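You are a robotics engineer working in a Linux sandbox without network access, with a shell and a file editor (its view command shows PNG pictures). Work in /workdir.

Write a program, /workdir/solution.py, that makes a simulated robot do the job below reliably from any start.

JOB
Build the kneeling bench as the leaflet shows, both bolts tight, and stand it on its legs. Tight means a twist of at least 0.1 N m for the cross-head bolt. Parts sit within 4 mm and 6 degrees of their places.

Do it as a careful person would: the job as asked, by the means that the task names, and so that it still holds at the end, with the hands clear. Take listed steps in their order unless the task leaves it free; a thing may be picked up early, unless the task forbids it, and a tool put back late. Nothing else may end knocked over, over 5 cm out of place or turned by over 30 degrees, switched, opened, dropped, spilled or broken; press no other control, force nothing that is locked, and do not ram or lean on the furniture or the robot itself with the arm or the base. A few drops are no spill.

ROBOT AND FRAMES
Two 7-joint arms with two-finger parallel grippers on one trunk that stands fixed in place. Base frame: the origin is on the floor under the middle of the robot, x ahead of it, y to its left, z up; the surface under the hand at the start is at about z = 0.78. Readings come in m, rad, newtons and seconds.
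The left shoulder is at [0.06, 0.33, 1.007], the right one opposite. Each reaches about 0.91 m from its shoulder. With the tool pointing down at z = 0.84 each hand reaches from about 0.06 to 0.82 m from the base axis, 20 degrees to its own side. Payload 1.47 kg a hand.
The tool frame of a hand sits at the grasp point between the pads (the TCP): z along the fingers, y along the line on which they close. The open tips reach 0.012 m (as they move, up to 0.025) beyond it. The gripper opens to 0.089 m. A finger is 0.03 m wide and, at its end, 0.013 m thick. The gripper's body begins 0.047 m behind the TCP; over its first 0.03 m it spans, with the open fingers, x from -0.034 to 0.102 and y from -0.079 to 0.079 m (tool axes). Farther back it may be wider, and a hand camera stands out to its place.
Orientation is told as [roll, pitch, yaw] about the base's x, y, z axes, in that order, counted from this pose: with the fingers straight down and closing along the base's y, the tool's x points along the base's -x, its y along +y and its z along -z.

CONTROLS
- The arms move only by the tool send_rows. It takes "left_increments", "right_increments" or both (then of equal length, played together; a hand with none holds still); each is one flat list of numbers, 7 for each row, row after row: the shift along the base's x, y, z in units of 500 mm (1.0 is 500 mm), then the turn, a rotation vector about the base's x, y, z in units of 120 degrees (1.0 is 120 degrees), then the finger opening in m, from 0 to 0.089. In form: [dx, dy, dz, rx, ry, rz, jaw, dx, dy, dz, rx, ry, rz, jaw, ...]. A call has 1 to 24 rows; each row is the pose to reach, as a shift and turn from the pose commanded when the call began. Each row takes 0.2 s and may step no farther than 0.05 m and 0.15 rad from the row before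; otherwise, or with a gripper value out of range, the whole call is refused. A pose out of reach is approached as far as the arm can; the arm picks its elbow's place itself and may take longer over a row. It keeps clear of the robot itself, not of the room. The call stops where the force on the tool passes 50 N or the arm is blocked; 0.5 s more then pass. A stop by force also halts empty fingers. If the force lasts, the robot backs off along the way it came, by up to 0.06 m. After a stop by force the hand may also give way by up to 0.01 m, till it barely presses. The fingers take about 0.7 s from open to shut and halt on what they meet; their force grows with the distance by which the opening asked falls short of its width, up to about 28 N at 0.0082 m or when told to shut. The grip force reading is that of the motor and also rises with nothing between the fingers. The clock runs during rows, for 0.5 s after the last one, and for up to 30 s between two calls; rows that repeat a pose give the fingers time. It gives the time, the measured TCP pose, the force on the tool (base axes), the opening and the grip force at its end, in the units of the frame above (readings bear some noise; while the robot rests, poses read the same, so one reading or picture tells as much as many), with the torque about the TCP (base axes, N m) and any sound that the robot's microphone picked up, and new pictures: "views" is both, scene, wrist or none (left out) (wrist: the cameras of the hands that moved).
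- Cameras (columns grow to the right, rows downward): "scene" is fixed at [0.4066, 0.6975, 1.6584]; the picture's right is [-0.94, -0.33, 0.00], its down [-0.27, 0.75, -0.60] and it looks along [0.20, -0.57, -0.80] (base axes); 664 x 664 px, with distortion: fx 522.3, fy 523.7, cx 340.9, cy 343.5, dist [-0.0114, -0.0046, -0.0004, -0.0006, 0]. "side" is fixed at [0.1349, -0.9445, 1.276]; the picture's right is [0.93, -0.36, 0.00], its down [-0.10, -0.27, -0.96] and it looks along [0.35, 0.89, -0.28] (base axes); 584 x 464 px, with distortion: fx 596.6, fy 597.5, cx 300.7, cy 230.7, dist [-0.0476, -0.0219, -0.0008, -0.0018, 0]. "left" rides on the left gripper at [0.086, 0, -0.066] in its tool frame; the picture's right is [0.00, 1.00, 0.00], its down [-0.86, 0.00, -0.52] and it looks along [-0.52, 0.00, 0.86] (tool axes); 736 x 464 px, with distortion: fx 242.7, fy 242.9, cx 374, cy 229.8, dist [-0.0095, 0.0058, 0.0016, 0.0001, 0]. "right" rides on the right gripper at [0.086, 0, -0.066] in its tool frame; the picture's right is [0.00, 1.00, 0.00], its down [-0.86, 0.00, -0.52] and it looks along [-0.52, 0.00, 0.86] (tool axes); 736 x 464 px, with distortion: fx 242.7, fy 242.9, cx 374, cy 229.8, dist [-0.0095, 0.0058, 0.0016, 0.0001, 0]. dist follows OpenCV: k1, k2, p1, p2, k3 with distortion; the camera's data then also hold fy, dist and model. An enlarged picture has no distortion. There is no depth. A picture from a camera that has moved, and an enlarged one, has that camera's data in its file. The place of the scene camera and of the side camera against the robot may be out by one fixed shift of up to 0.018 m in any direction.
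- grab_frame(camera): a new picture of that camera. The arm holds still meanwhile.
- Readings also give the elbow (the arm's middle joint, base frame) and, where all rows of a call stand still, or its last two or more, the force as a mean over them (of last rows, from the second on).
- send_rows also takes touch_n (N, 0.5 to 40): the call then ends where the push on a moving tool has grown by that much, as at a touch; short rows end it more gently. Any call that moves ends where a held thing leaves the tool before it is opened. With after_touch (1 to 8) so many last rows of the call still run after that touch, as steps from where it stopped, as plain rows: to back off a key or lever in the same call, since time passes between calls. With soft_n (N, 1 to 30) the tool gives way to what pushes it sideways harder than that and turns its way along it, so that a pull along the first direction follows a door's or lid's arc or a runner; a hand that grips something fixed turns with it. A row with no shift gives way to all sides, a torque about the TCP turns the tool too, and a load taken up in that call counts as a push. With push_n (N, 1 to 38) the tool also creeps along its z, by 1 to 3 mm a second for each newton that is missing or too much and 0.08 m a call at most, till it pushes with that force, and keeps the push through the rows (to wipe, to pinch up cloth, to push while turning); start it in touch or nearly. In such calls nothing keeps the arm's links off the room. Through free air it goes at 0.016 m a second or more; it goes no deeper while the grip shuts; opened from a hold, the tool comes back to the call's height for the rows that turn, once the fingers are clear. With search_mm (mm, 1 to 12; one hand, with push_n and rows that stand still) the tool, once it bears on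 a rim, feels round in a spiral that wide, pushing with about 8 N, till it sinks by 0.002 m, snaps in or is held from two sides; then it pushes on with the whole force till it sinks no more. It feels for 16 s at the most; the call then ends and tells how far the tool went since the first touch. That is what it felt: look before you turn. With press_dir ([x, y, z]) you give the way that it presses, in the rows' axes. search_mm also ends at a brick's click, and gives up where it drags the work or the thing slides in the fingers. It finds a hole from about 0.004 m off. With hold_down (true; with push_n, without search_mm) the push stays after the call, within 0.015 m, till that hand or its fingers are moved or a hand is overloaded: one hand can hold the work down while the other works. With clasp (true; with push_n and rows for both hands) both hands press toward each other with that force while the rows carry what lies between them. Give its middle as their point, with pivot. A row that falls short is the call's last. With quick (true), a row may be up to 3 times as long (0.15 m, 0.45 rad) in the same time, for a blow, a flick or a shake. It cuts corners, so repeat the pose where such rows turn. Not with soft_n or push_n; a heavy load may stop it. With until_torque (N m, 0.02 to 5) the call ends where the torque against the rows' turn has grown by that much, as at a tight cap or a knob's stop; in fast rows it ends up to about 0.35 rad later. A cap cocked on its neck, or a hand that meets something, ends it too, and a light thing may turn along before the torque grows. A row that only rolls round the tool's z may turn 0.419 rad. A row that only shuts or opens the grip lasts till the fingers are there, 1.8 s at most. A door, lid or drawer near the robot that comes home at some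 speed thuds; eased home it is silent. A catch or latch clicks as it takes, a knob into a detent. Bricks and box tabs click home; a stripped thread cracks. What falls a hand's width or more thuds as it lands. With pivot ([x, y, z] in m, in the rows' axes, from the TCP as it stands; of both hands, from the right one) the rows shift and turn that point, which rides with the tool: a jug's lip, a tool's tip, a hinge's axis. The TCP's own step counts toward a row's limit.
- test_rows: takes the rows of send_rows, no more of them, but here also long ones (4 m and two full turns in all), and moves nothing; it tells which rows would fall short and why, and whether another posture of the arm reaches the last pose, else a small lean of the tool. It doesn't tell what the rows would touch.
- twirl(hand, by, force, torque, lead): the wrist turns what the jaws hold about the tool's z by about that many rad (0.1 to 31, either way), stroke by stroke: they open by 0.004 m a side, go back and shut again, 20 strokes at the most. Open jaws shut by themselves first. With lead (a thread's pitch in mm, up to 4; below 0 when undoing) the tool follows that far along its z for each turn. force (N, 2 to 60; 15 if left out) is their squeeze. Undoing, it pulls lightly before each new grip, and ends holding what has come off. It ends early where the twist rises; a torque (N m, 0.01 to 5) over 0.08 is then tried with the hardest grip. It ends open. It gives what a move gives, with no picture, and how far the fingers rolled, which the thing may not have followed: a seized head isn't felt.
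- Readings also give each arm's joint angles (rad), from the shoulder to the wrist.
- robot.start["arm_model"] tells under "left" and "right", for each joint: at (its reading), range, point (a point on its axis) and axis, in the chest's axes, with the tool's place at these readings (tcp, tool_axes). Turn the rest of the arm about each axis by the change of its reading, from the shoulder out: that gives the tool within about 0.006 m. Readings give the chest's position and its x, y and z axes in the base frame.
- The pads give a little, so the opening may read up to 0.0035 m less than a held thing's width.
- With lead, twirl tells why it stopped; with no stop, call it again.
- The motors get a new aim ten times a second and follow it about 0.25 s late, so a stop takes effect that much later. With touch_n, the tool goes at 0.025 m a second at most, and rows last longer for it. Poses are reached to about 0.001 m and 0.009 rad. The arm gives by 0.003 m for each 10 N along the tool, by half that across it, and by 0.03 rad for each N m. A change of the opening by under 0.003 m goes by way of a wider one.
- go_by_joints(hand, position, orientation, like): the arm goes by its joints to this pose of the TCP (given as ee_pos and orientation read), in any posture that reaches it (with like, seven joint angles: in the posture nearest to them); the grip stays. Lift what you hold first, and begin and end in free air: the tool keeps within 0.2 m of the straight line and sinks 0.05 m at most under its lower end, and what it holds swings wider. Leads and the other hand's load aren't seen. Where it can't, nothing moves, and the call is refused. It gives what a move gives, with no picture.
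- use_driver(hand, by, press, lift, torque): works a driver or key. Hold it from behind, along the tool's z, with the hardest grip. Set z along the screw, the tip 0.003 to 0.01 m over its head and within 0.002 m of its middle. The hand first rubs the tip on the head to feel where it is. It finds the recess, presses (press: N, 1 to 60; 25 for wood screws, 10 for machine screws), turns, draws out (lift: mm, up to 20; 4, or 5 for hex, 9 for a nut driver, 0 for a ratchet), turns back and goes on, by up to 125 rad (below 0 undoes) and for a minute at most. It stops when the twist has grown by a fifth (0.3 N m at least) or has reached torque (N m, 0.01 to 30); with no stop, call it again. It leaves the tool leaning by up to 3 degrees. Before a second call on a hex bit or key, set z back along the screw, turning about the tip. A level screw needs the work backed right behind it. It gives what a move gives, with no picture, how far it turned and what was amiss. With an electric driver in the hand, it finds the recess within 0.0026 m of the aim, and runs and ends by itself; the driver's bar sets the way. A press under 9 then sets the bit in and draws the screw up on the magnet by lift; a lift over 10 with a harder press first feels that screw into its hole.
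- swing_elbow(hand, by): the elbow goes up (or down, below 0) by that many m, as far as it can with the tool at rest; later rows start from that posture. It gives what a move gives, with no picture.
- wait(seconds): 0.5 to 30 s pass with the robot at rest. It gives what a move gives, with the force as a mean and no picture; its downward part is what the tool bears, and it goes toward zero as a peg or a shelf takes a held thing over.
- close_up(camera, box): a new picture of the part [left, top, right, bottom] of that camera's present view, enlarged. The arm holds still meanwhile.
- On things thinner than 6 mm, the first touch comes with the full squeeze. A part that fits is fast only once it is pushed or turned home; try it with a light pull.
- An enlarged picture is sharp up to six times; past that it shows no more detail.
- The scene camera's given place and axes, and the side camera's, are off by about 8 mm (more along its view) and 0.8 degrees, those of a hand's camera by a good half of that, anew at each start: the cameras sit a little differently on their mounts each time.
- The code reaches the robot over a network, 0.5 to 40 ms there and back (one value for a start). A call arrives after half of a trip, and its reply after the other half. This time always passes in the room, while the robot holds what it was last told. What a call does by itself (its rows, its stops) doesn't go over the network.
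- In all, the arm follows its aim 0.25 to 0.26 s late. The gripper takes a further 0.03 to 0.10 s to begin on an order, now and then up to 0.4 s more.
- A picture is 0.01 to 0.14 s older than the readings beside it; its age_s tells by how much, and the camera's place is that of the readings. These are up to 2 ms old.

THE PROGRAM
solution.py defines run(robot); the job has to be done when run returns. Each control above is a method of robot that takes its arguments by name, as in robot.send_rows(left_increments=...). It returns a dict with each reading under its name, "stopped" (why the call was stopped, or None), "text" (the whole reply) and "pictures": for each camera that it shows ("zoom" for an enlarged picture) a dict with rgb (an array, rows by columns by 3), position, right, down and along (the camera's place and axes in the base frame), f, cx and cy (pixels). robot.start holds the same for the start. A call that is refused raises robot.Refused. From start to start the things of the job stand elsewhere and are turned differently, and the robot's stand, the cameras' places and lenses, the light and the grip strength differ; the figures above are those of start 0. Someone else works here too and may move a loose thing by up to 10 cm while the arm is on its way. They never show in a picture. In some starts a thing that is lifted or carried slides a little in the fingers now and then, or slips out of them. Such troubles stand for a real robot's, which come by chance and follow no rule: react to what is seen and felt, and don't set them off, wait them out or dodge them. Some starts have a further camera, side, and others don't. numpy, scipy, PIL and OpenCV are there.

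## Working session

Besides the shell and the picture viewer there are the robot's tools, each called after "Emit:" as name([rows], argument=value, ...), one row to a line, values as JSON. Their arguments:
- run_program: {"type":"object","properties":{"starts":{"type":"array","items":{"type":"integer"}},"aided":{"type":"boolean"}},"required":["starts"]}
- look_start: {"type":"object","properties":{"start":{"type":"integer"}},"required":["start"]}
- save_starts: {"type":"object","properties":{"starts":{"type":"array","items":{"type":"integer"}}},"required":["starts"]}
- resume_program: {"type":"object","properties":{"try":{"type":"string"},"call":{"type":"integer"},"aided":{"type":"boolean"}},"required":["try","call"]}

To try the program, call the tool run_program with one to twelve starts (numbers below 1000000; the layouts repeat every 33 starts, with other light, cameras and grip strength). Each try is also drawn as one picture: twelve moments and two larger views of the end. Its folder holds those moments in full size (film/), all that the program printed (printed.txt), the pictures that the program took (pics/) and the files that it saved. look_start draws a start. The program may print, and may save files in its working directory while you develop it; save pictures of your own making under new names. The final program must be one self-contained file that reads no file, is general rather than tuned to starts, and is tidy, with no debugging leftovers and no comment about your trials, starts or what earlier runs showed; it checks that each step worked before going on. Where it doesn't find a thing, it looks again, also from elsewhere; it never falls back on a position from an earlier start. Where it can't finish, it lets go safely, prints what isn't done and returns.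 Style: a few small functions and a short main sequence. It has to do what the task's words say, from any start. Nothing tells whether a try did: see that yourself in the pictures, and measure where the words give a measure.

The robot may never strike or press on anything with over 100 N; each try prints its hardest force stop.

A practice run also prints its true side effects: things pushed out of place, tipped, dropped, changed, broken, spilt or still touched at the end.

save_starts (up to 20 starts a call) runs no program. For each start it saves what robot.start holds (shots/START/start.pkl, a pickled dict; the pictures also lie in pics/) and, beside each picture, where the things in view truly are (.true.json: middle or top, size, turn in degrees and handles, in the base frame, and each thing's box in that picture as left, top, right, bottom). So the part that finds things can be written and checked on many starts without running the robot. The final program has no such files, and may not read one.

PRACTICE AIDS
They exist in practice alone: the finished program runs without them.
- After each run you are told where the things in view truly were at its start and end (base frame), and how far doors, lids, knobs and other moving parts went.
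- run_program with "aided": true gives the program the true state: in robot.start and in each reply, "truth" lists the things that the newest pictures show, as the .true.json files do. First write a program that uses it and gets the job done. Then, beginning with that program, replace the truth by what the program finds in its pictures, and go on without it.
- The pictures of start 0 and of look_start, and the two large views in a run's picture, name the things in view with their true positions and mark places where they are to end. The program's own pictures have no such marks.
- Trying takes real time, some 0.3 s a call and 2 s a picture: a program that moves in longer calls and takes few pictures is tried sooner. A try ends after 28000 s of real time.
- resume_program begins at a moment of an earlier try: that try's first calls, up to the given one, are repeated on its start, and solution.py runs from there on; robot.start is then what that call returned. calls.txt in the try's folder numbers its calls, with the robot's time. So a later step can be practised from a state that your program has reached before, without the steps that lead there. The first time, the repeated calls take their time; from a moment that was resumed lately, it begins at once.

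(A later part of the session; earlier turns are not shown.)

```bash
cd /workdir && cat src/f_sight.py
```

```text
# ---------------------------------------------------------------- finding things

CELL = 0.0002


def ring_mean(image, outer, inner=0.0):
    """For each cell of a patch, the mean over a ring round it."""
    n = int(outer / CELL) + 2
    r = np.hypot(*np.mgrid[-n:n + 1, -n:n + 1])
    weights = np.clip(outer / CELL - r + 0.5, 0, 1) * (np.clip(r - inner / CELL + 0.5, 0, 1) if inner else 1)
    return cv2.filter2D(image, -1, (weights / weights.sum()).astype(np.float32))


def peak(score, near, reach):
    """The point within reach, to a fraction of a cell, at which a patch round a point is greatest; and that value."""
    rim = len(score) // 2 - round(reach / CELL)
    i, j = np.add(np.unravel_index(np.argmax(score[rim:-rim, rim:-rim]), np.array(score.shape) - 2 * rim), rim)
    fine = [0.5 * (a - c) / min(a - 2 * b + c, -1e-9) for a, b, c in (score[i - 1:i + 2, j], score[i, j - 1:j + 2])]
    return near + [*((np.array([i, j]) + np.clip(fine, -1, 1) - len(score) // 2) * CELL), 0], score[i, j]


def patch(view, near, reach):
    """The colours on a level grid round a point."""
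    colours = view.sample(view.rgb.astype(np.float32), grid(flat(near), reach + 0.009, CELL))
    return np.where(np.isnan(colours), np.median(view.rgb, axis=(0, 1)).astype(np.float32), colours)


def find_insert(view, near, reach):
    """A brass ring round a dark hole, within reach of a point; gives the point and the match."""
    red, green, blue = patch(view, near, reach).transpose(2, 0, 1)
    light, yellow = np.log(red + green + blue + 30), (green - blue) / (red + 20)
    ring = ring_mean(yellow, 0.0064, 0.0048) - ring_mean(yellow, 0.0080, 0.0064)
    dark = ring_mean(light, 0.0062, 0.0042) - ring_mean(light, 0.0027)
    return peak(ring * np.clip(dark, 0, 0.6) / 0.6, near, reach)


def find_head(view, near):
    """The bright steel rim of a bolt's head close to a point; gives the point and the match."""
    steel = np.log(patch(view, near, 0.012) + 6) @ np.float32([-1, 0, 2])
    return peak(ring_mean(steel, 0.0051, 0.0036) - ring_mean(steel, 0.0067, 0.0051), near, 0.012)


def find_hole(view, near):
    """The dark hole in the tool block close to a point; gives the point and the match."""
    light = np.log(patch(view, near, 0.02).sum(2) + 30)
    return peak(ring_mean(light, 0.0075, 0.005) - ring_mean(light, 0.004), near, 0.02)


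def meeting(views, finder, near, least):
    """The point at which the rays meet on which several views show a feature."""
    rays = [(np.eye(3) - np.outer(*[unit(point - view.camera.p)] * 2), point)
            for view in views for point, match in [finder(view, near)] if match > least]
    if len(rays) < 2:
        raise Trouble("the place for the driver's tip is not to be seen")
    return np.linalg.solve(sum(across for across, _ in rays), sum(across @ point for across, point in rays))


def look_down(rig, point):
    """A wide and an enlarged picture of the table round a point, by the hand that has a load or else the nearer one."""
    hand = min(rig.hands, key=lambda hand: length(point - hand.shoulder) - bool(hand.held))
    tool = tool_down(at_height(point, 1.15), heading(point - hand.shoulder), 0.54)
    if hand.held:
        tool = Pose(at_height(point, 1.19), hand.pose.R)
    tool = hand.drawn_in(tool + -0.04 * at_height(tool.x, 0), 0.03)
    if strain(hand, [tool], hand.jaw, hand.obstacles(hand)) < np.inf:
        travel(hand, tool)
    return [hand.look(), hand.look(at_height(point, TABLE) + 0.04 * unit(at_height(hand.pose.x, 0)), 0.2)]


def find(rig, views, part, rests, area, half):
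    """Search an area for a part, with more pictures from other places for as long as it does not show."""
    for spot in ((0, 0), (0.5, 0.3), (-0.5, 0.3), (0.4, -0.4), (-0.4, -0.4), None):
        if search(rig, views, part, rests, area, half):
            return
        if spot:
            views += look_down(rig, area @ [*np.multiply(spot, half), 0])
    raise Trouble(f"the {part.kind.name} is not to be seen")


def see_inserts(hand, reach):
    """The view, the place on the seat and the point in the room of each insert that the hand sees."""
    seat, seen = hand.rig.seat, []
    for insert in INSERTS:
        view = hand.look(seat.pose @ insert, 0.025)
        point, match = find_insert(view, seat.pose @ insert, reach)
        blockers = np.concatenate([part.boxes for part in hand.rig.parts if part is not seat])
        if match > 0.03 and view.shows(point + 0.008 * np.array([X, -X, Y, -Y]), blockers).all():
            seen.append((view, insert, point))
    return seen


def calibrate(hand):
    """Find how the hand's camera sits on its mount, and the seat, from several views of the two inserts."""
    seat, seen = hand.rig.seat, []

    def errors(x):
        pose = flat([x[6], x[7], SEAT_TOP + x[9]], x[8])
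        for view, _, _ in seen:
            view.adjust(x[:6])
        misses = [1000 * (view.pixels(pose @ insert) - pixel) / view.f for view, insert, pixel in seen]
        return np.r_[np.ravel(misses), 1500 * x[9], 100 * x[:3], 70 * x[3:6]]

    for along, height, yaw in ((0.15, 0.27, 0), (-0.15, 0.27, 0), (0, 0.25, -1.3 * hand.sign),
                               (0, 0.05, -1.35), (0, 0.05, 1.35)):
        pose = tool_down(seat.pose @ [along * hand.sign, 0, height], heading(-seat.pose.y) + yaw)
        if height < 0.1 and strain(hand, [pose], OPEN, hand.rig.boxes()) == np.inf:
            continue
        travel(hand, hand.drawn_in(pose))
        seen += [(view, insert, view.pixels(point)) for view, insert, point in see_inserts(hand, 0.022)]
        if len(seen) < 2:
            raise Trouble("the seat's inserts are not to be seen")
        start = np.r_[hand.fix, seat.pose.p[:2], heading(seat.pose.x), 0]
        result = least_squares(errors, start, x_scale=0.001, loss="soft_l1", f_scale=2.0)
        hand.fix = result.x[:6]
        seat.put(flat([*result.x[6:8], SEAT_TOP], result.x[8]))


def find_seat(rig):
    views = [hand.look() for hand in rig.hands]
    for hand in rig.hands:
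        hand.move(hand.drawn_in(hand.pose.at_height(max(hand.pose.p[2], 1.1))))
    seat = Part(SEAT, rig.front)
    find(rig, views, seat, [seat.pose], rig.front, (0.45, 0.25))
    rig.parts.append(seat)
    rig.front = seat.pose
    for hand in rig.hands[::-1]:
        calibrate(hand)


def survey(rig):
    """Find all the other things, which stand behind and beside the seat."""
    spots = ((0.38, 0.0), (0.28, -0.2), (0.14, -0.2), (0.03, -0.12), (-0.16, -0.15))
    views = [view for spot in spots for view in look_down(rig, rig.front @ [*spot, 0])]
    for kind, height in ((MAT, TABLE), (DRIVER, DRIVER_TIP), (HAND_DRIVER, DRIVER_TIP), (LEG, LEG_FOOT), (LEG, LEG_FOOT),
                         (BAR, TABLE + 0.009), (BOLT, TABLE + 0.039), (BOLT, TABLE + 0.039)):
        part = Part(kind, flat(UP * height))
        find(rig, views, part, [part.pose], rig.front @ Pose([0.1, -0.2, 0]), (0.45, 0.32))
        rig.parts.append(part)
    left, right = sorted((leg.pose.p for leg in rig.all(LEG)), key=lambda point: -point @ rig.front.x)
    driver, manual = rig.one(DRIVER), rig.one(HAND_DRIVER).pose.p
    rig.parts += [Part(HOLDER, flat(at_height(left + 0.06 * unit(right - left), TABLE), heading(right - left))),
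                  Part(TOOL_BLOCK, flat(at_height((driver.pose.p + manual) / 2, TABLE), heading(manual - driver.pose.p))),
                  Part(BIT, driver.pose)]
    rig.one(BIT).put(driver.pose, driver)
    rig.driver_home = driver.pose


# ---------------------------------------------------------------- keeping track of things

def belongs(rig, part):
    """Whether a part is where the leaflet puts it on the seat; for the bar, at least through one leg."""
    local = rig.seat.pose.inv @ part.pose
    if part.kind is LEG:
        foot = np.array([LEG.lead, np.negative(LEG.lead)])
        return any(length(local @ foot - foot - slot).max() < 0.007 for slot in SLOTS) and local.z[2] > 0.98
    if part.kind is BAR and abs(local.x[0]) > 0.98:
        to_legs = (SLOTS[:, 0] - local.p[0]) / local.x[0]
        return any(abs(far) < 0.19 and length((local @ (far * X) - UP * MORTISE)[1:]) < 0.009 for far in to_legs)
    return part.kind is BOLT and length(local.p - INSERTS - UP * 0.035).min() < 0.007 and local.z[2] > 0.95


def find_in_bench(rig, views, part, reach, least):
    """Try the poses that a part can keep in the bench, within reach of its last place; true if it is in one."""
    seat, before = rig.seat, part.pose
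    nests = [seat.pose @ nest for nest in part.kind.nests if length(seat.pose @ nest.p - before.p) < reach]
    play = np.r_[shifts(seat.pose.x * (0.007 if part.kind is BAR else 0.002), seat.pose.y * 0.002), turns(UP * 0.015)]
    doubt = lambda nest: 0.2 * (part.kind is BOLT and part.fitted and abs(nest.p[2] - before.p[2]) > 0.007)
    match, number = likeliest(rig, views, part, [(nest, play, doubt(nest)) for nest in nests or [before]])
    if match < least:
        part.put(before, part.carrier)
    else:
        part.put(nests[number] if nests and part.kind is LEG else part.pose)
        part.put(part.pose, seat if belongs(rig, part) else None)
    return match >= least


def locate(rig, part, views=()):
    """Find a part that has left its place, however it has come to rest nearby."""
    part.lost, area = True, flat(part.middle, heading(rig.front.x))
    views = [*views, *(view for side in (0.07, -0.07) for view in look_down(rig, area @ (side * X)))]
    if not (part.kind.nests and find_in_bench(rig, views, part, 0.1, SURE + 0.08)):
        rests = [flat(yaw=heading(part.pose.x)) @ rest for rest in part.kind.rests]
        find(rig, views, part, [part.pose] + rests, area, 0.2)
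        if part.kind is not SEAT:
            likeliest(rig, views, part, [(part.pose, level_motions(0.003, 0.003 / part.size), 0),
                                         (part.pose, all_motions(0.015, 0.02 / part.size), 0.05)])
        part.put(part.pose, rig.seat if belongs(rig, part) else None)
    part.lost = False


def sight(hand, part):
    """Check the place of a part from above its grip."""
    views = [hand.look(), hand.look(corners_of(part.boxes), 0.02)]
    spin = 0 if part.kind is BOLT and part.pose.z[2] > 0.9 else min(0.2, 0.014 / part.size)
    if refit(hand.rig, views, part, level_motions(0.012, spin), 10) < SURE:
        locate(hand.rig, part, views)


def sight_held(hand):
    """See whether the held part has slid down or turned between the pads."""
    part, tool = hand.held, hand.pose
    (across, down, pitch), before, pads, up = part.kind.slip, part.pose, tool @ (0.012 * UP), way_up(tool)
    views = [hand.look(), hand.look(before @ [part.kind.lead, np.multiply(part.kind.lead, (1, -1, 1))], 0.04)]
    play = np.r_[shifts(tool.y * 0.002), turns(tool.x * 0.015, tool.z * 0.015)]
    step = min(pitch, 0.007 / length(before @ part.kind.lead - pads))
    slips = np.r_[shifts(up * down, cross(tool.y, up) * across), turns(tool.y * step), play / 3]
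    doubt = 0.09 if part.kind is LEG or part.kind is BOLT else 0.02  # these two show little of their pitch
    starts = [(before, play, 0), (before, np.r_[slips[:1], play / 2], 0.03)]
    starts += [(before.turned(tool.y * k * step, pads), slips, doubt) for k in range(-int(pitch / step), int(pitch / step) + 1)]
    match, slid = likeliest(hand.rig, views, part, starts, pads)
    motion = part.pose @ before.inv if slid else Pose()
    shift, swing = motion @ pads - pads, turn_vector(motion.R) @ tool.y
    part.put(before.turned(tool.y * swing, pads) + (shift - (shift @ tool.y) * tool.y), hand)
    if match < 0.38:
        part.lost = True
        raise Trouble(f"the {part.kind.name} has turned in the fingers")


def seat_stays(hand):
    """Whether the seat still looks best where it is thought to be."""
    rig, views = hand.rig, [hand.look()]
    here, near = (fit(rig, views, [rig.seat] + rig.fitted(LEG), level_motions(reach, 5 * reach), rig.seat.middle)[1]
                  for reach in (0.001, 0.012))
    return here > max(near - 0.04, SURE - 0.05)


def sight_seat(hand, views):
    """Check the seat's place by its outline and, where they show, by its inserts."""
    rig, seat = hand.rig, hand.rig.seat
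    motion, match, _ = fit(rig, views, [seat] + rig.fitted(LEG), level_motions(0.01, 0.05), seat.middle, 10)
    if match < SURE:
        return locate(rig, seat, views)
    seat.put(motion @ seat.pose)
    seen = see_inserts(hand, 0.005)
    if len(seen) == 2:
        seat.put(flat(at_height((seen[0][2] + seen[1][2]) / 2, SEAT_TOP), heading(seen[1][2] - seen[0][2])))
    elif seen:
        seat.put(seat.pose + (seen[0][2] - seat.pose @ seen[0][1]))


def inspect(hand, kind=None):
    """Look the work over from above: where the seat is, and whether the parts of a kind sit as they should."""
    rig, seat = hand.rig, hand.rig.seat
    for _ in range(3):
        before = seat.pose
        tool = tool_down(before @ [0.02 * hand.sign, 0.03, 0.27], heading(-before.y), 0.25)
        travel(hand, hand.drawn_in(Pose(tool.p + UP * 0.07, hand.pose.R) if hand.held else tool))
        views = [hand.look(), hand.look(before @ (INSERTS + UP * 0.03), 0.03)]
        sight_seat(hand, views)
        if seat.pose.near(before, 0.012):
            break
    for part in rig.fitted(kind):
        if not find_in_bench(rig, views, part, 0.04, SURE):
            locate(rig, part, views)


def sight_bit(hand):
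    """Three pictures from side to side round the held driver's tip, which show its bit against a changing ground."""
    rig, driver, tool, views = hand.rig, hand.held, hand.pose, []
    for side in (-0.038, 0.038, 0):
        hand.move(hand.drawn_in(tool + (side * tool.y - 0.012 * at_height(tool.x, 0)), 0.002))
        views.append(hand.look(driver.pose.p, 0.055))
    blend = copy.copy(views[-1])
    blend.colours = np.median([view.colours for view in views], axis=0)
    motion, match, _ = fit(rig, [blend], rig.all(BIT), turns(tool.y * 0.05, tool.x * 0.02), hand.pose.p, toned=True)
    if match > 0.2:
        driver.put(motion @ driver.pose, hand)
    return views


def sight_bolt(hand, bolt):
    bolt.put(Pose(meeting(sight_bit(hand), find_head, bolt.pose.p, 0.5) + UP * 0.0018, bolt.pose.R), hand.rig.seat)
```

```bash
cd /workdir && cat src/g_steps.py
```

```text
# ---------------------------------------------------------------- picking up and putting in

def approach(rig, part, plan_for, rise):
    """Bring the best hand over a part, looking again until the part is where it was thought to be."""
    for _ in range(5):
        plan = plan_for()
        if plan.hand is None:
            raise Trouble(f"no hand can get at the {part.kind.name}")
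        if plan.hand is part.carrier:
            return plan
        expected, tool = plan.ways[0][0], plan.ways[0][0] @ plan.grip.pose
        part.put(expected, part.carrier)
        plan.hand.jaw = plan.grip.jaw
        travel(plan.hand, tool + way_up(tool) * rise)
        above = plan.hand.pose
        if not part.fitted:
            sight(plan.hand, part)
        if part.pose.near(expected, 0.008) and plan.hand.pose.near(above, 0.002):
            return plan
    raise Trouble(f"the {part.kind.name} does not stay in its place")


def close_on(hand, part, grip):
    """Go down to a grip and shut the fingers, which centre the part between them."""
    goal, hand.wide = part.pose @ grip.pose, grip.jaw
    up = way_up(goal)
    hand.settle(goal + up * (up @ (hand.pose.p - goal.p)))
    if hand.move(goal + up * 0.002, 0.025, touch_n=6):
        raise Trouble(f"the fingers met something above the {part.kind.name}")
    hand.settle(goal)
    hand.grip(0)
    if not -0.004 < hand.opening - grip.width < 0.003:
        raise Trouble(f"the fingers did not close on the {part.kind.name}")
    error = goal.p - hand.pose.p
    part.put(hand.pose @ grip.pose.inv + (error - (error @ goal.y) * goal.y), hand)


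def pick(rig, part, plan_for, rise, lift):
    plan = approach(rig, part, plan_for, rise)
    if part.fitted:
        raise Trouble(f"the {part.kind.name} is in the bench already")
    if not part.carrier:
        close_on(plan.hand, part, plan.grip)
        plan.hand.shift(UP * lift, 0.05)
    sight_held(plan.hand)
    return plan


def bring(hand, place):
    """Carry the held part to a place in the seat's frame, and check both the seat and the hold once more there."""
    seat = hand.rig.seat
    travel(hand, seat.pose @ place @ hand.held.local.inv)
    if not seat_stays(hand):
        inspect(hand)
        travel(hand, seat.pose @ place @ hand.held.local.inv)
    sight_held(hand)


def insert(hand, goal, way, depth, offsets, force, firm):
    """Feel the held part into an opening that begins so deep before a goal; on the rim, try a little aside."""
    part, lead = hand.held, hand.held.kind.lead
    to_go = lambda: (goal @ lead - part.pose @ lead) @ way
    if hand.move((goal + -way * (depth + 0.003)) @ part.local.inv, 0.025, part.pose @ lead, touch_n=2 * force):
        raise Trouble(f"the {part.kind.name} met something early")
    for offset in offsets:
        before = goal + (offset - way * (depth + 0.003))
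        hand.settle(before @ part.local.inv, before @ lead)
        hand.shift(way * (to_go() - depth + 0.0075), 0.015, touch_n=force)
        if to_go() < depth - 0.0045:
            hand.shift(way * (to_go() + 0.001), 0.025, touch_n=firm)
            if to_go() < max(0.004, 0.15 * depth):
                return
        hand.shift(way * (to_go() - depth - 0.003))
    raise Trouble(f"the {part.kind.name} does not go in")


def let_go(hand, pose, carrier, retreat):
    """Open the fingers on a part that now rests in a pose, and draw them away."""
    part = hand.held
    hand.grip(hand.wide)
    part.put(pose, carrier)
    hand.shift(retreat)


def relay(rig, part, grips, spots, plan_from):
    """Set a part down on the seat, at the spot from which it can best be taken anew."""
    seat = rig.seat
    plan_to = lambda spot: choose(rig, part, grips, 0.06, upright_ways(part, seat.pose @ spot, 0.05))

    def cost(spot):
        total = crowding(rig, part, seat.pose @ spot + UP * 0.012)
        for plan in (plan_to, lambda spot: plan_from(seat.pose @ spot)):
            total += plan(spot).cost if total < np.inf else 0
        return total

    spot = min(spots, key=cost)
    plan = pick(rig, part, lambda: plan_to(spot), 0.06, 0.03)
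    hand, spot = plan.hand, seat.pose.inv @ plan.ways[1][0]
    bring(hand, spot + UP * 0.025)
    hand.move((seat.pose @ spot + -UP * 0.006) @ part.local.inv, 0.025, touch_n=3)
    let_go(hand, seat.pose @ spot, None, -0.05 * hand.pose.z)


def around(a, b, count):
    """Offsets in steps of two vectors, nearest first."""
    steps = sorted(itertools.product(range(-3, 4), repeat=2), key=lambda step: np.hypot(step[0], 1.1 * step[1]))
    return [i * a + j * b for i, j in steps[:1] + steps[:count]]


def moves(rig, kind, places, plan_for):
    """Parts of a kind with their places on the seat, one pair after the other until all are fitted."""
    for _ in range(6):
        parts = [part for part in rig.all(kind) if not part.fitted]
        free = [place for place in places if all(length(place - part.local.p) > 0.03 for part in rig.fitted(kind))]
        if not parts:
            return
        cost = {(i, j): min(plan_for(part, place).cost, 1e3) for i, part in enumerate(parts) for j, place in enumerate(free)}
        pairs = min((list(enumerate(order)) for order in itertools.permutations(range(len(free)), len(parts))),
                    key=lambda pairs: sum(map(cost.get, pairs)))
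        i, j = min(pairs, key=lambda pair: (not parts[pair[0]].carrier, parts[pair[0]].pose.z[2] > 0.9, cost[pair]))
        yield parts[i], free[j]
    raise Trouble(f"a {kind.name} does not stay in its place")


# ---------------------------------------------------------------- the legs

def corner_grip(side, yaw, lean):
    """A slanting grip over one of the leg's top corners, which also suits a leg that stands on its side."""
    tool = tool_down((0, 0.065 * side, 0.165 - 0.009 * side), yaw, -side * np.sign(yaw) * lean)
    return Grip(tool + 0.03 * tool.z, 8 * lean ** 2, 0.018, 0.04)


ACROSS = (np.pi / 2, -np.pi / 2)
LEG_GRIPS = ([pinch(UP * depth, yaw, lean, 0.018, 0.04) for yaw in ACROSS
              for depth, lean in ((0.117, 0), (0.12, 0.15), (0.124, 0.3), (0.12, -0.15), (0.124, -0.3), (0.13, 0.45))]
             + [corner_grip(side, yaw, lean) for side in (-1, 1) for yaw in ACROSS for lean in (0.65, 0.8, 0.95)])
MORTISE_GRIPS = [pinch(-0.005 * UP, yaw, way * np.pi / 4, 0.022, 0.029, -way * FINGER_HALF,
                       Pose(0.011 * UP, turn(Y * face))) for face in ACROSS for yaw in ACROSS for way in (-1, 1)]


def lower_leg(hand, goal):
    """Feel one corner of the tipped leg into its slot, draw it to the slot's end and let the other corner follow."""
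    leg, tip = hand.held, goal.x * 0.08
    tipped = (goal + (0.005 * UP - 0.007 * goal.y)).turned(-tip, goal @ LEG.lead)
    insert(hand, tipped, -UP, 0.007, [k * 0.0006 * goal.x for k in (0, 1, -1, 0, 2, -2, 3, -3)], 3.5, 5)
    hand.shift(0.011 * goal.y, 0.015, touch_n=2.5)
    corner = leg.pose @ LEG.lead
    if not hand.move(leg.pose.turned(tip, corner) @ leg.local.inv, 0.025, corner, touch_n=3.5):
        hand.shift(UP * (goal.p[2] - leg.pose.p[2]), 0.015, touch_n=3.5)
    hand.grip(0.025)


def set_legs(rig):
    """Both legs go into their slots with the tall edge away from the robot; one that lies flat is first set on edge."""
    seat = rig.seat
    plan_for = lambda leg, slot, source=None: choose(rig, leg, LEG_GRIPS, 0.075,
                                                     upright_ways(leg, seat.pose @ Pose(slot), 0.075), source=source)
    on_edge = [flat([x, 0, 0.065], yaw) @ Pose(R=turn(X * side)) @ Pose(-0.08 * UP)
               for x in (-0.05, 0.05) for yaw in np.arange(8) * np.pi / 4 for side in ACROSS]
    for leg, slot in moves(rig, LEG, SLOTS, plan_for):
        if plan_for(leg, slot).hand is None:
            relay(rig, leg, MORTISE_GRIPS, on_edge, lambda source: plan_for(leg, slot, source))
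        hand = pick(rig, leg, lambda: plan_for(leg, slot), 0.075, 0.031).hand
        bring(hand, Pose(slot + UP * 0.042))
        lower_leg(hand, seat.pose @ Pose(slot))
        let_go(hand, seat.pose @ Pose(slot), seat, UP * 0.075)
        inspect(hand, LEG)


# ---------------------------------------------------------------- the locking bar

def bar_grips(offsets, sides, leans):
    grips = [pinch(np.array([offset, 0, -0.0055]), side, lean, 0.036, 0.046)
             for offset in offsets for side in sides for lean in leans]
    return [grip._replace(cost=grip.cost + 30 * abs(grip.pose.p[0] - offsets[0])) for grip in grips]


TAIL_GRIPS = bar_grips([-0.1], [np.pi], [-0.18])


def slide_bar(hand, end, along):
    """Push the held bar along its mortise, with a new start wherever it rubs."""
    for _ in range(4):
        if not hand.move(hand.rig.seat.pose @ in_mortise(end, along) @ hand.held.local.inv, 0.025, touch_n=2.5):
            return


def leave_bar(hand, end):
    seat = hand.rig.seat
    let_go(hand, seat.pose @ bar_rests(end, -end * (seat.pose.inv @ hand.held.pose.p)[0]), seat, UP * 0.06)
    inspect(hand, BAR)


def thread_bar(hand, end, touching):
    """Feel the held bar's nose into the mortise that it is about to touch."""
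    entered = hand.rig.seat.pose @ in_mortise(end, touching + 0.014)
    sight_held(hand)
    insert(hand, entered, entered.x, 0.014, around(0.003 * UP, 0.003 * entered.y, 5), 2.5, 2.5)


def start_bar(rig):
    """Push the bar through the first leg; if no hand can do that at once, lay it across the seat first."""
    seat, bar = rig.seat, rig.one(BAR)

    def plan_for(source=None):
        lanes = [[seat.pose @ in_mortise(end, along) for along in (FIRST_LEG - 0.02, THROUGH)] for end in (-1, 1)]
        return choose(rig, bar, TAIL_GRIPS, 0.06, [lane for lane in lanes if crowding(rig, bar, lane[0]) < np.inf],
                      source=source)

    if plan_for().cost > (1e3 if bar.carrier else 8):
        relay(rig, bar, bar_grips((0, -0.04, -0.08, -0.11, -0.135), (0, np.pi), (0, 0.2, -0.2, 0.35)),
              [flat([0, y, 0.009], yaw) for y in (0.025, 0.045) for yaw in (0.85, 1.0, 1.15, np.pi / 2, -1.0)], plan_for)
    plan = pick(rig, bar, plan_for, 0.06, 0.025)
    hand, end = plan.hand, np.sign((seat.pose.inv @ plan.ways[1][0]).p[0])
    travel(hand, plan.ways[1][0] @ bar.local.inv)
    thread_bar(hand, end, FIRST_LEG)
    slide_bar(hand, end, THROUGH)
    leave_bar(hand, end)


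def draw_bar(rig):
    """One stroke that brings the threaded bar nearer to its place, by a grip between the legs where there is room."""
    seat, bar = rig.seat, rig.one(BAR)
    if bar.local.p[0] * bar.local.x[0] > 0.01:
        bar.put(bar.alike(bar.pose)[1], seat)
    end = -np.sign(bar.local.x[0])
    along = -end * bar.local.p[0]
    goal = min(along + 0.118, 0.0 if along > THROUGH - 0.005 else SECOND_LEG - 0.01)
    middle = -(along + goal) / 2
    grips = bar_grips([middle + 0.026], [np.pi], [0]) + bar_grips([middle - 0.026], [0], [0])
    if along < THROUGH - 0.04:
        goal, grips = THROUGH, TAIL_GRIPS
    plan = approach(rig, bar, lambda: choose(rig, bar, grips, 0.06, [[seat.pose @ in_mortise(end, goal)]]), 0.06)
    hand = plan.hand
    close_on(hand, bar, plan.grip)
    hand.settle(seat.pose @ in_mortise(end, along) @ bar.local.inv)
    if along < SECOND_LEG + 0.004 < goal:
        slide_bar(hand, end, SECOND_LEG - 0.008)
        thread_bar(hand, end, SECOND_LEG)
    slide_bar(hand, end, goal)
    if goal == 0 and length(bar.pose.p - seat.pose @ in_mortise(end, goal).p) < 0.004:
        hand.settle(seat.pose @ bar_rests(end, goal) @ bar.local.inv + UP * 0.0005)
    leave_bar(hand, end)


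def fit_bar(rig):
    """The bar goes through both legs until its holes lie over the inserts."""
    bar = rig.one(BAR)
    for _ in range(8):
        holes = np.sort(bar.local @ BAR_HOLES, axis=0) - INSERTS
        if rig.fitted(BOLT) or (bar.fitted and np.abs(holes[:, 0]).max() < 0.0012 and np.abs(holes[:, 1]).max() < 0.002):
            return
        (draw_bar if bar.fitted else start_bar)(rig)
    raise Trouble("the bar's holes do not come over the inserts")


# ---------------------------------------------------------------- the bolts

BOLT_GRIPS = [pinch(-0.0075 * UP, 0, lean, 0.011, 0.024, -0.018 * lean) for lean in (0, 0.15, 0.3, 0.45)]
DRIVER_GRIPS = [pinch(UP * 0.163, 0, lean, 0.042, 0.066, -0.028 * lean) for lean in (0, 0.12, 0.24, 0.36, 0.5)]


def set_bolts(rig):
    """Both bolts go through the bar's holes onto the inserts."""
    seat = rig.seat
    holes = [at_height(hole, BOLT_LOOSE) for hole in rig.one(BAR).local @ BAR_HOLES]
    plan_for = lambda bolt, hole: choose(rig, bolt, BOLT_GRIPS, 0.05, upright_ways(bolt, seat.pose @ Pose(hole), 0.05))
    for bolt, hole in moves(rig, BOLT, holes, plan_for):
        plan = pick(rig, bolt, lambda: plan_for(bolt, hole), 0.05, 0.03)
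        hand, place = plan.hand, seat.pose.inv @ plan.ways[1][0]
        bring(hand, place + UP * 0.04)
        insert(hand, seat.pose @ place, -UP, 0.0295, around(0.0008 * X, 0.0008 * Y, 13), 2.5, 4)
        let_go(hand, seat.pose @ place, seat, UP * 0.05)
        inspect(hand, BOLT)


def lean_on(hand):
    """Press the driver down, which runs its motor, until the bolt sinks no more; gives how far it sank."""
    heights = [hand.pose.p[2]]
    while len(heights) < 3 or (heights[-3] - heights[-1] > 0.0012 and len(heights) < 12):
        hand.follow([hand.pose] * 8, push_n=11, press_dir=list(-UP))
        heights.append(hand.pose.p[2])
    return heights[0] - heights[-1]


def drive(hand, bolt):
    """Set the driver's tip in a bolt's head and drive it, until the head is seen to bear on the bar."""
    driver = hand.held
    sight_bolt(hand, bolt)
    for count, offset in enumerate(around(0.002 * unit(at_height(hand.pose.x, 0)), 0.0018 * hand.pose.y, 5)):
        above, sank = flat(bolt.pose.p + offset + UP * 0.009, heading(driver.pose.x)), 0
        if not hand.move(above @ driver.local.inv, 0.025, driver.pose.p, touch_n=4):
            hand.settle(above @ driver.local.inv, above.p)
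            hand.shift(-UP * 0.02, 0.02, touch_n=3)
            sank = lean_on(hand)
        hand.shift(UP * 0.035, 0.04)
        sight_held(hand)
        sight_bolt(hand, bolt)
        if bolt.local.p[2] < BOLT_TIGHT + 0.0022 and (count or sank > 0.0055):
            return
    raise Trouble("a bolt does not draw tight")


def put_driver_back(rig):
    driver = rig.one(DRIVER)
    plan = pick(rig, driver, lambda: choose(rig, driver, DRIVER_GRIPS, 0.06, upright_ways(driver, rig.driver_home, 0.09)),
                0.06, 0.04)
    hand, home = plan.hand, plan.ways[1][0]
    travel(hand, (home + UP * 0.09) @ driver.local.inv)
    sight_held(hand)
    hole = meeting(sight_bit(hand), find_hole, home @ (0.064 * UP), 0.25)
    rig.driver_home = home = Pose(at_height(hole, DRIVER_TIP), home.R)
    insert(hand, home, -UP, 0.064, around(0.002 * X, 0.002 * Y, 13), 3.5, 5)
    let_go(hand, home, None, UP * 0.075)
    sight(hand, driver)


def tighten(rig):
    """The electric driver draws both bolts tight and goes back into its block."""
    driver = rig.one(DRIVER)
    over = lambda bolt: upright_ways(bolt, flat(bolt.pose.p), 0.03)
    at_home = lambda: not driver.carrier and length(driver.middle - rig.driver_home @ DRIVER_BOX[0]) < 0.015
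    if not driver.carrier and not at_home():
        put_driver_back(rig)
    loose = [bolt for bolt in rig.all(BOLT) if bolt not in rig.tight]
    loose.sort(key=lambda bolt: -length(bolt.pose.p - rig.driver_home.p))
    while loose:
        plan = pick(rig, driver, lambda: choose(rig, driver, DRIVER_GRIPS, 0.085, *map(over, loose)), 0.075, 0.085)
        bring(plan.hand, rig.seat.pose.inv @ plan.ways[1][0] + UP * 0.03)
        drive(plan.hand, loose[0])
        rig.tight.append(loose.pop(0))
    if not at_home():
        put_driver_back(rig)
    if not at_home():
        raise Trouble("the driver does not stand in its block")


# ---------------------------------------------------------------- turning the bench over

BAR_ROLL_GRIPS = [pinch(UP * 0.0035, yaw, lean, 0.036, 0.058) for yaw in (0, np.pi) for lean in (0, 0.2, -0.2)]
EDGE_ROLL_GRIPS = [pinch(-UP * depth, yaw, lean, 0.02, 0.042, frame=Pose([0, -0.08, -0.01], turn(X * np.pi / 2)))
                   ._replace(cost=3 * lean ** 2) for yaw in (0, np.pi)
                   for depth, lean in ((0.056, 0), (0.05, 0.25), (0.05, -0.25), (0.044, 0.5), (0.044, -0.5))]


def can_follow(hand, poses):
    sparse = [poses[round(k)] for k in np.linspace(0, len(poses) - 1, 24)]
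    return "every row is in reach" in hand.rig.robot.test_rows(**hand.rows(sparse))["text"]


def roll_poses(seat, shift, yaw, start, end):
    """The seat's poses from one angle to another, just clear of the table; the place shifts and turns early on."""
    base = seat.pose @ rolled(start).inv
    early = np.clip(np.linspace(0, 4, 29), 0, 1)
    angles = np.interp(np.arange(29), [4 * (length(shift) > 0), 28], [start, end])
    return [base @ flat(share * shift, share * yaw) @ rolled(angle, 0.007) for share, angle in zip(early, angles)]


def roll_options(rig, start, end, grips, back):
    """Ways to roll the bench from one angle to another that touch nothing: cost, hand, grip and where it goes."""
    bench, others = rig.riders(rig.seat), rig.boxes(rig.seat)[1:]
    for along, across, yaw in itertools.product((0, 0.04, -0.04, 0.07), (0, -0.02, -0.04, 0.02), (0, 0.15, -0.15)):
        shift = np.array([along, across, 0])
        poses = roll_poses(rig.seat, shift, yaw, start, end)[::4]
        free = gaps(np.concatenate([placed(bench, pose) for pose in poses[1:]]), others)
        if free.min() < 0.004:
            continue
        for hand, grip in itertools.product(rig.hands, grips):
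            tool = [pose @ grip.pose for pose in poses]
            tool += [tool[0] + UP * 0.08, tool[-1] @ Pose(-UP * back)]
            reach = min(hand.spare_reach(pose) for pose in tool)
            room = gaps(np.concatenate([hand.boxes(pose, 0.05) for pose in tool]), others)
            if reach > 0.005 and room.min() > 0.004:
                cost = grip.cost + (0.03 / reach) ** 2 + np.sum((0.01 / free) ** 2) + (hand.roll(tool[0]) / 2.3) ** 4
                yield cost + 12 * length(shift) + 100 * max(across, 0) + 5 * abs(yaw), hand, grip, shift, yaw


def way_out(hand, pose, back):
    """Poses that draw the open fingers back off the bench, and then up while they swing to point down."""
    free = pose @ Pose(-UP * back)
    return glide(pose, free, 0.05) + glide(free, hand.drawn_in(tool_down(at_height(free.p, TRAVEL), tool_yaw(free))), 0.12)


def plan_roll(rig, start, end, grips, back):
    """The best way to roll the bench that the arm can follow; its ways are the seat's pose and where the bench goes."""
    for hand in rig.hands:
        park(hand)
    for cost, hand, grip, shift, yaw in sorted(roll_options(rig, start, end, grips, back), key=first)[:80]:
        hand.jaw = grip.jaw
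        tool = [pose @ grip.pose for pose in roll_poses(rig.seat, shift, yaw, start, end)]
        if can_follow(hand, route(hand, tool[0] + UP * 0.08) + tool + way_out(hand, tool[-1], back + 0.015)):
            return Plan(cost, hand, grip, [[rig.seat.pose], (shift, yaw)])
    raise Trouble("no hand can turn the bench")


def roll_bench(rig, start, end, short, grips, back):
    """Lift the bench a little, roll it from one resting angle almost to the next, set it down and look at it."""
    seat = rig.seat
    _, hand, grip, (_, (shift, yaw)) = approach(rig, seat, lambda: plan_roll(rig, start, end - short, grips, back), 0.08)
    path, rests = roll_poses(seat, shift, yaw, start, end - short), seat.pose @ rolled(start).inv @ flat(shift, yaw) @ rolled(end)
    close_on(hand, seat, grip)
    hand.settle(path[0] @ seat.local.inv)
    hand.follow([pose @ seat.local.inv for pose in path[1:]])
    hand.shift(-UP * 0.03, 0.02, touch_n=6)
    hand.grip(hand.wide)
    seat.put(rests)
    hand.follow(way_out(hand, hand.pose, back))
    views = look_down(rig, seat.middle)
    if refit(rig, views, seat, level_motions(0.025, 0.08), 11) < SURE:
        locate(rig, seat, views)


def stand_up(rig):
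    """Two quarter turns toward the robot: by the bar onto its side, then by the seat's edge onto its legs."""
    for _ in range(5):
        if rig.seat.pose.z[2] > 0.5:
            roll_bench(rig, 0, ON_SIDE, 0.05, BAR_ROLL_GRIPS, 0.04)
        elif rig.seat.pose.z[2] > -0.5:
            roll_bench(rig, ON_SIDE, STANDING, 0.015, EDGE_ROLL_GRIPS, 0.065)
        else:
            return
    raise Trouble("the bench does not stay on its legs")
```

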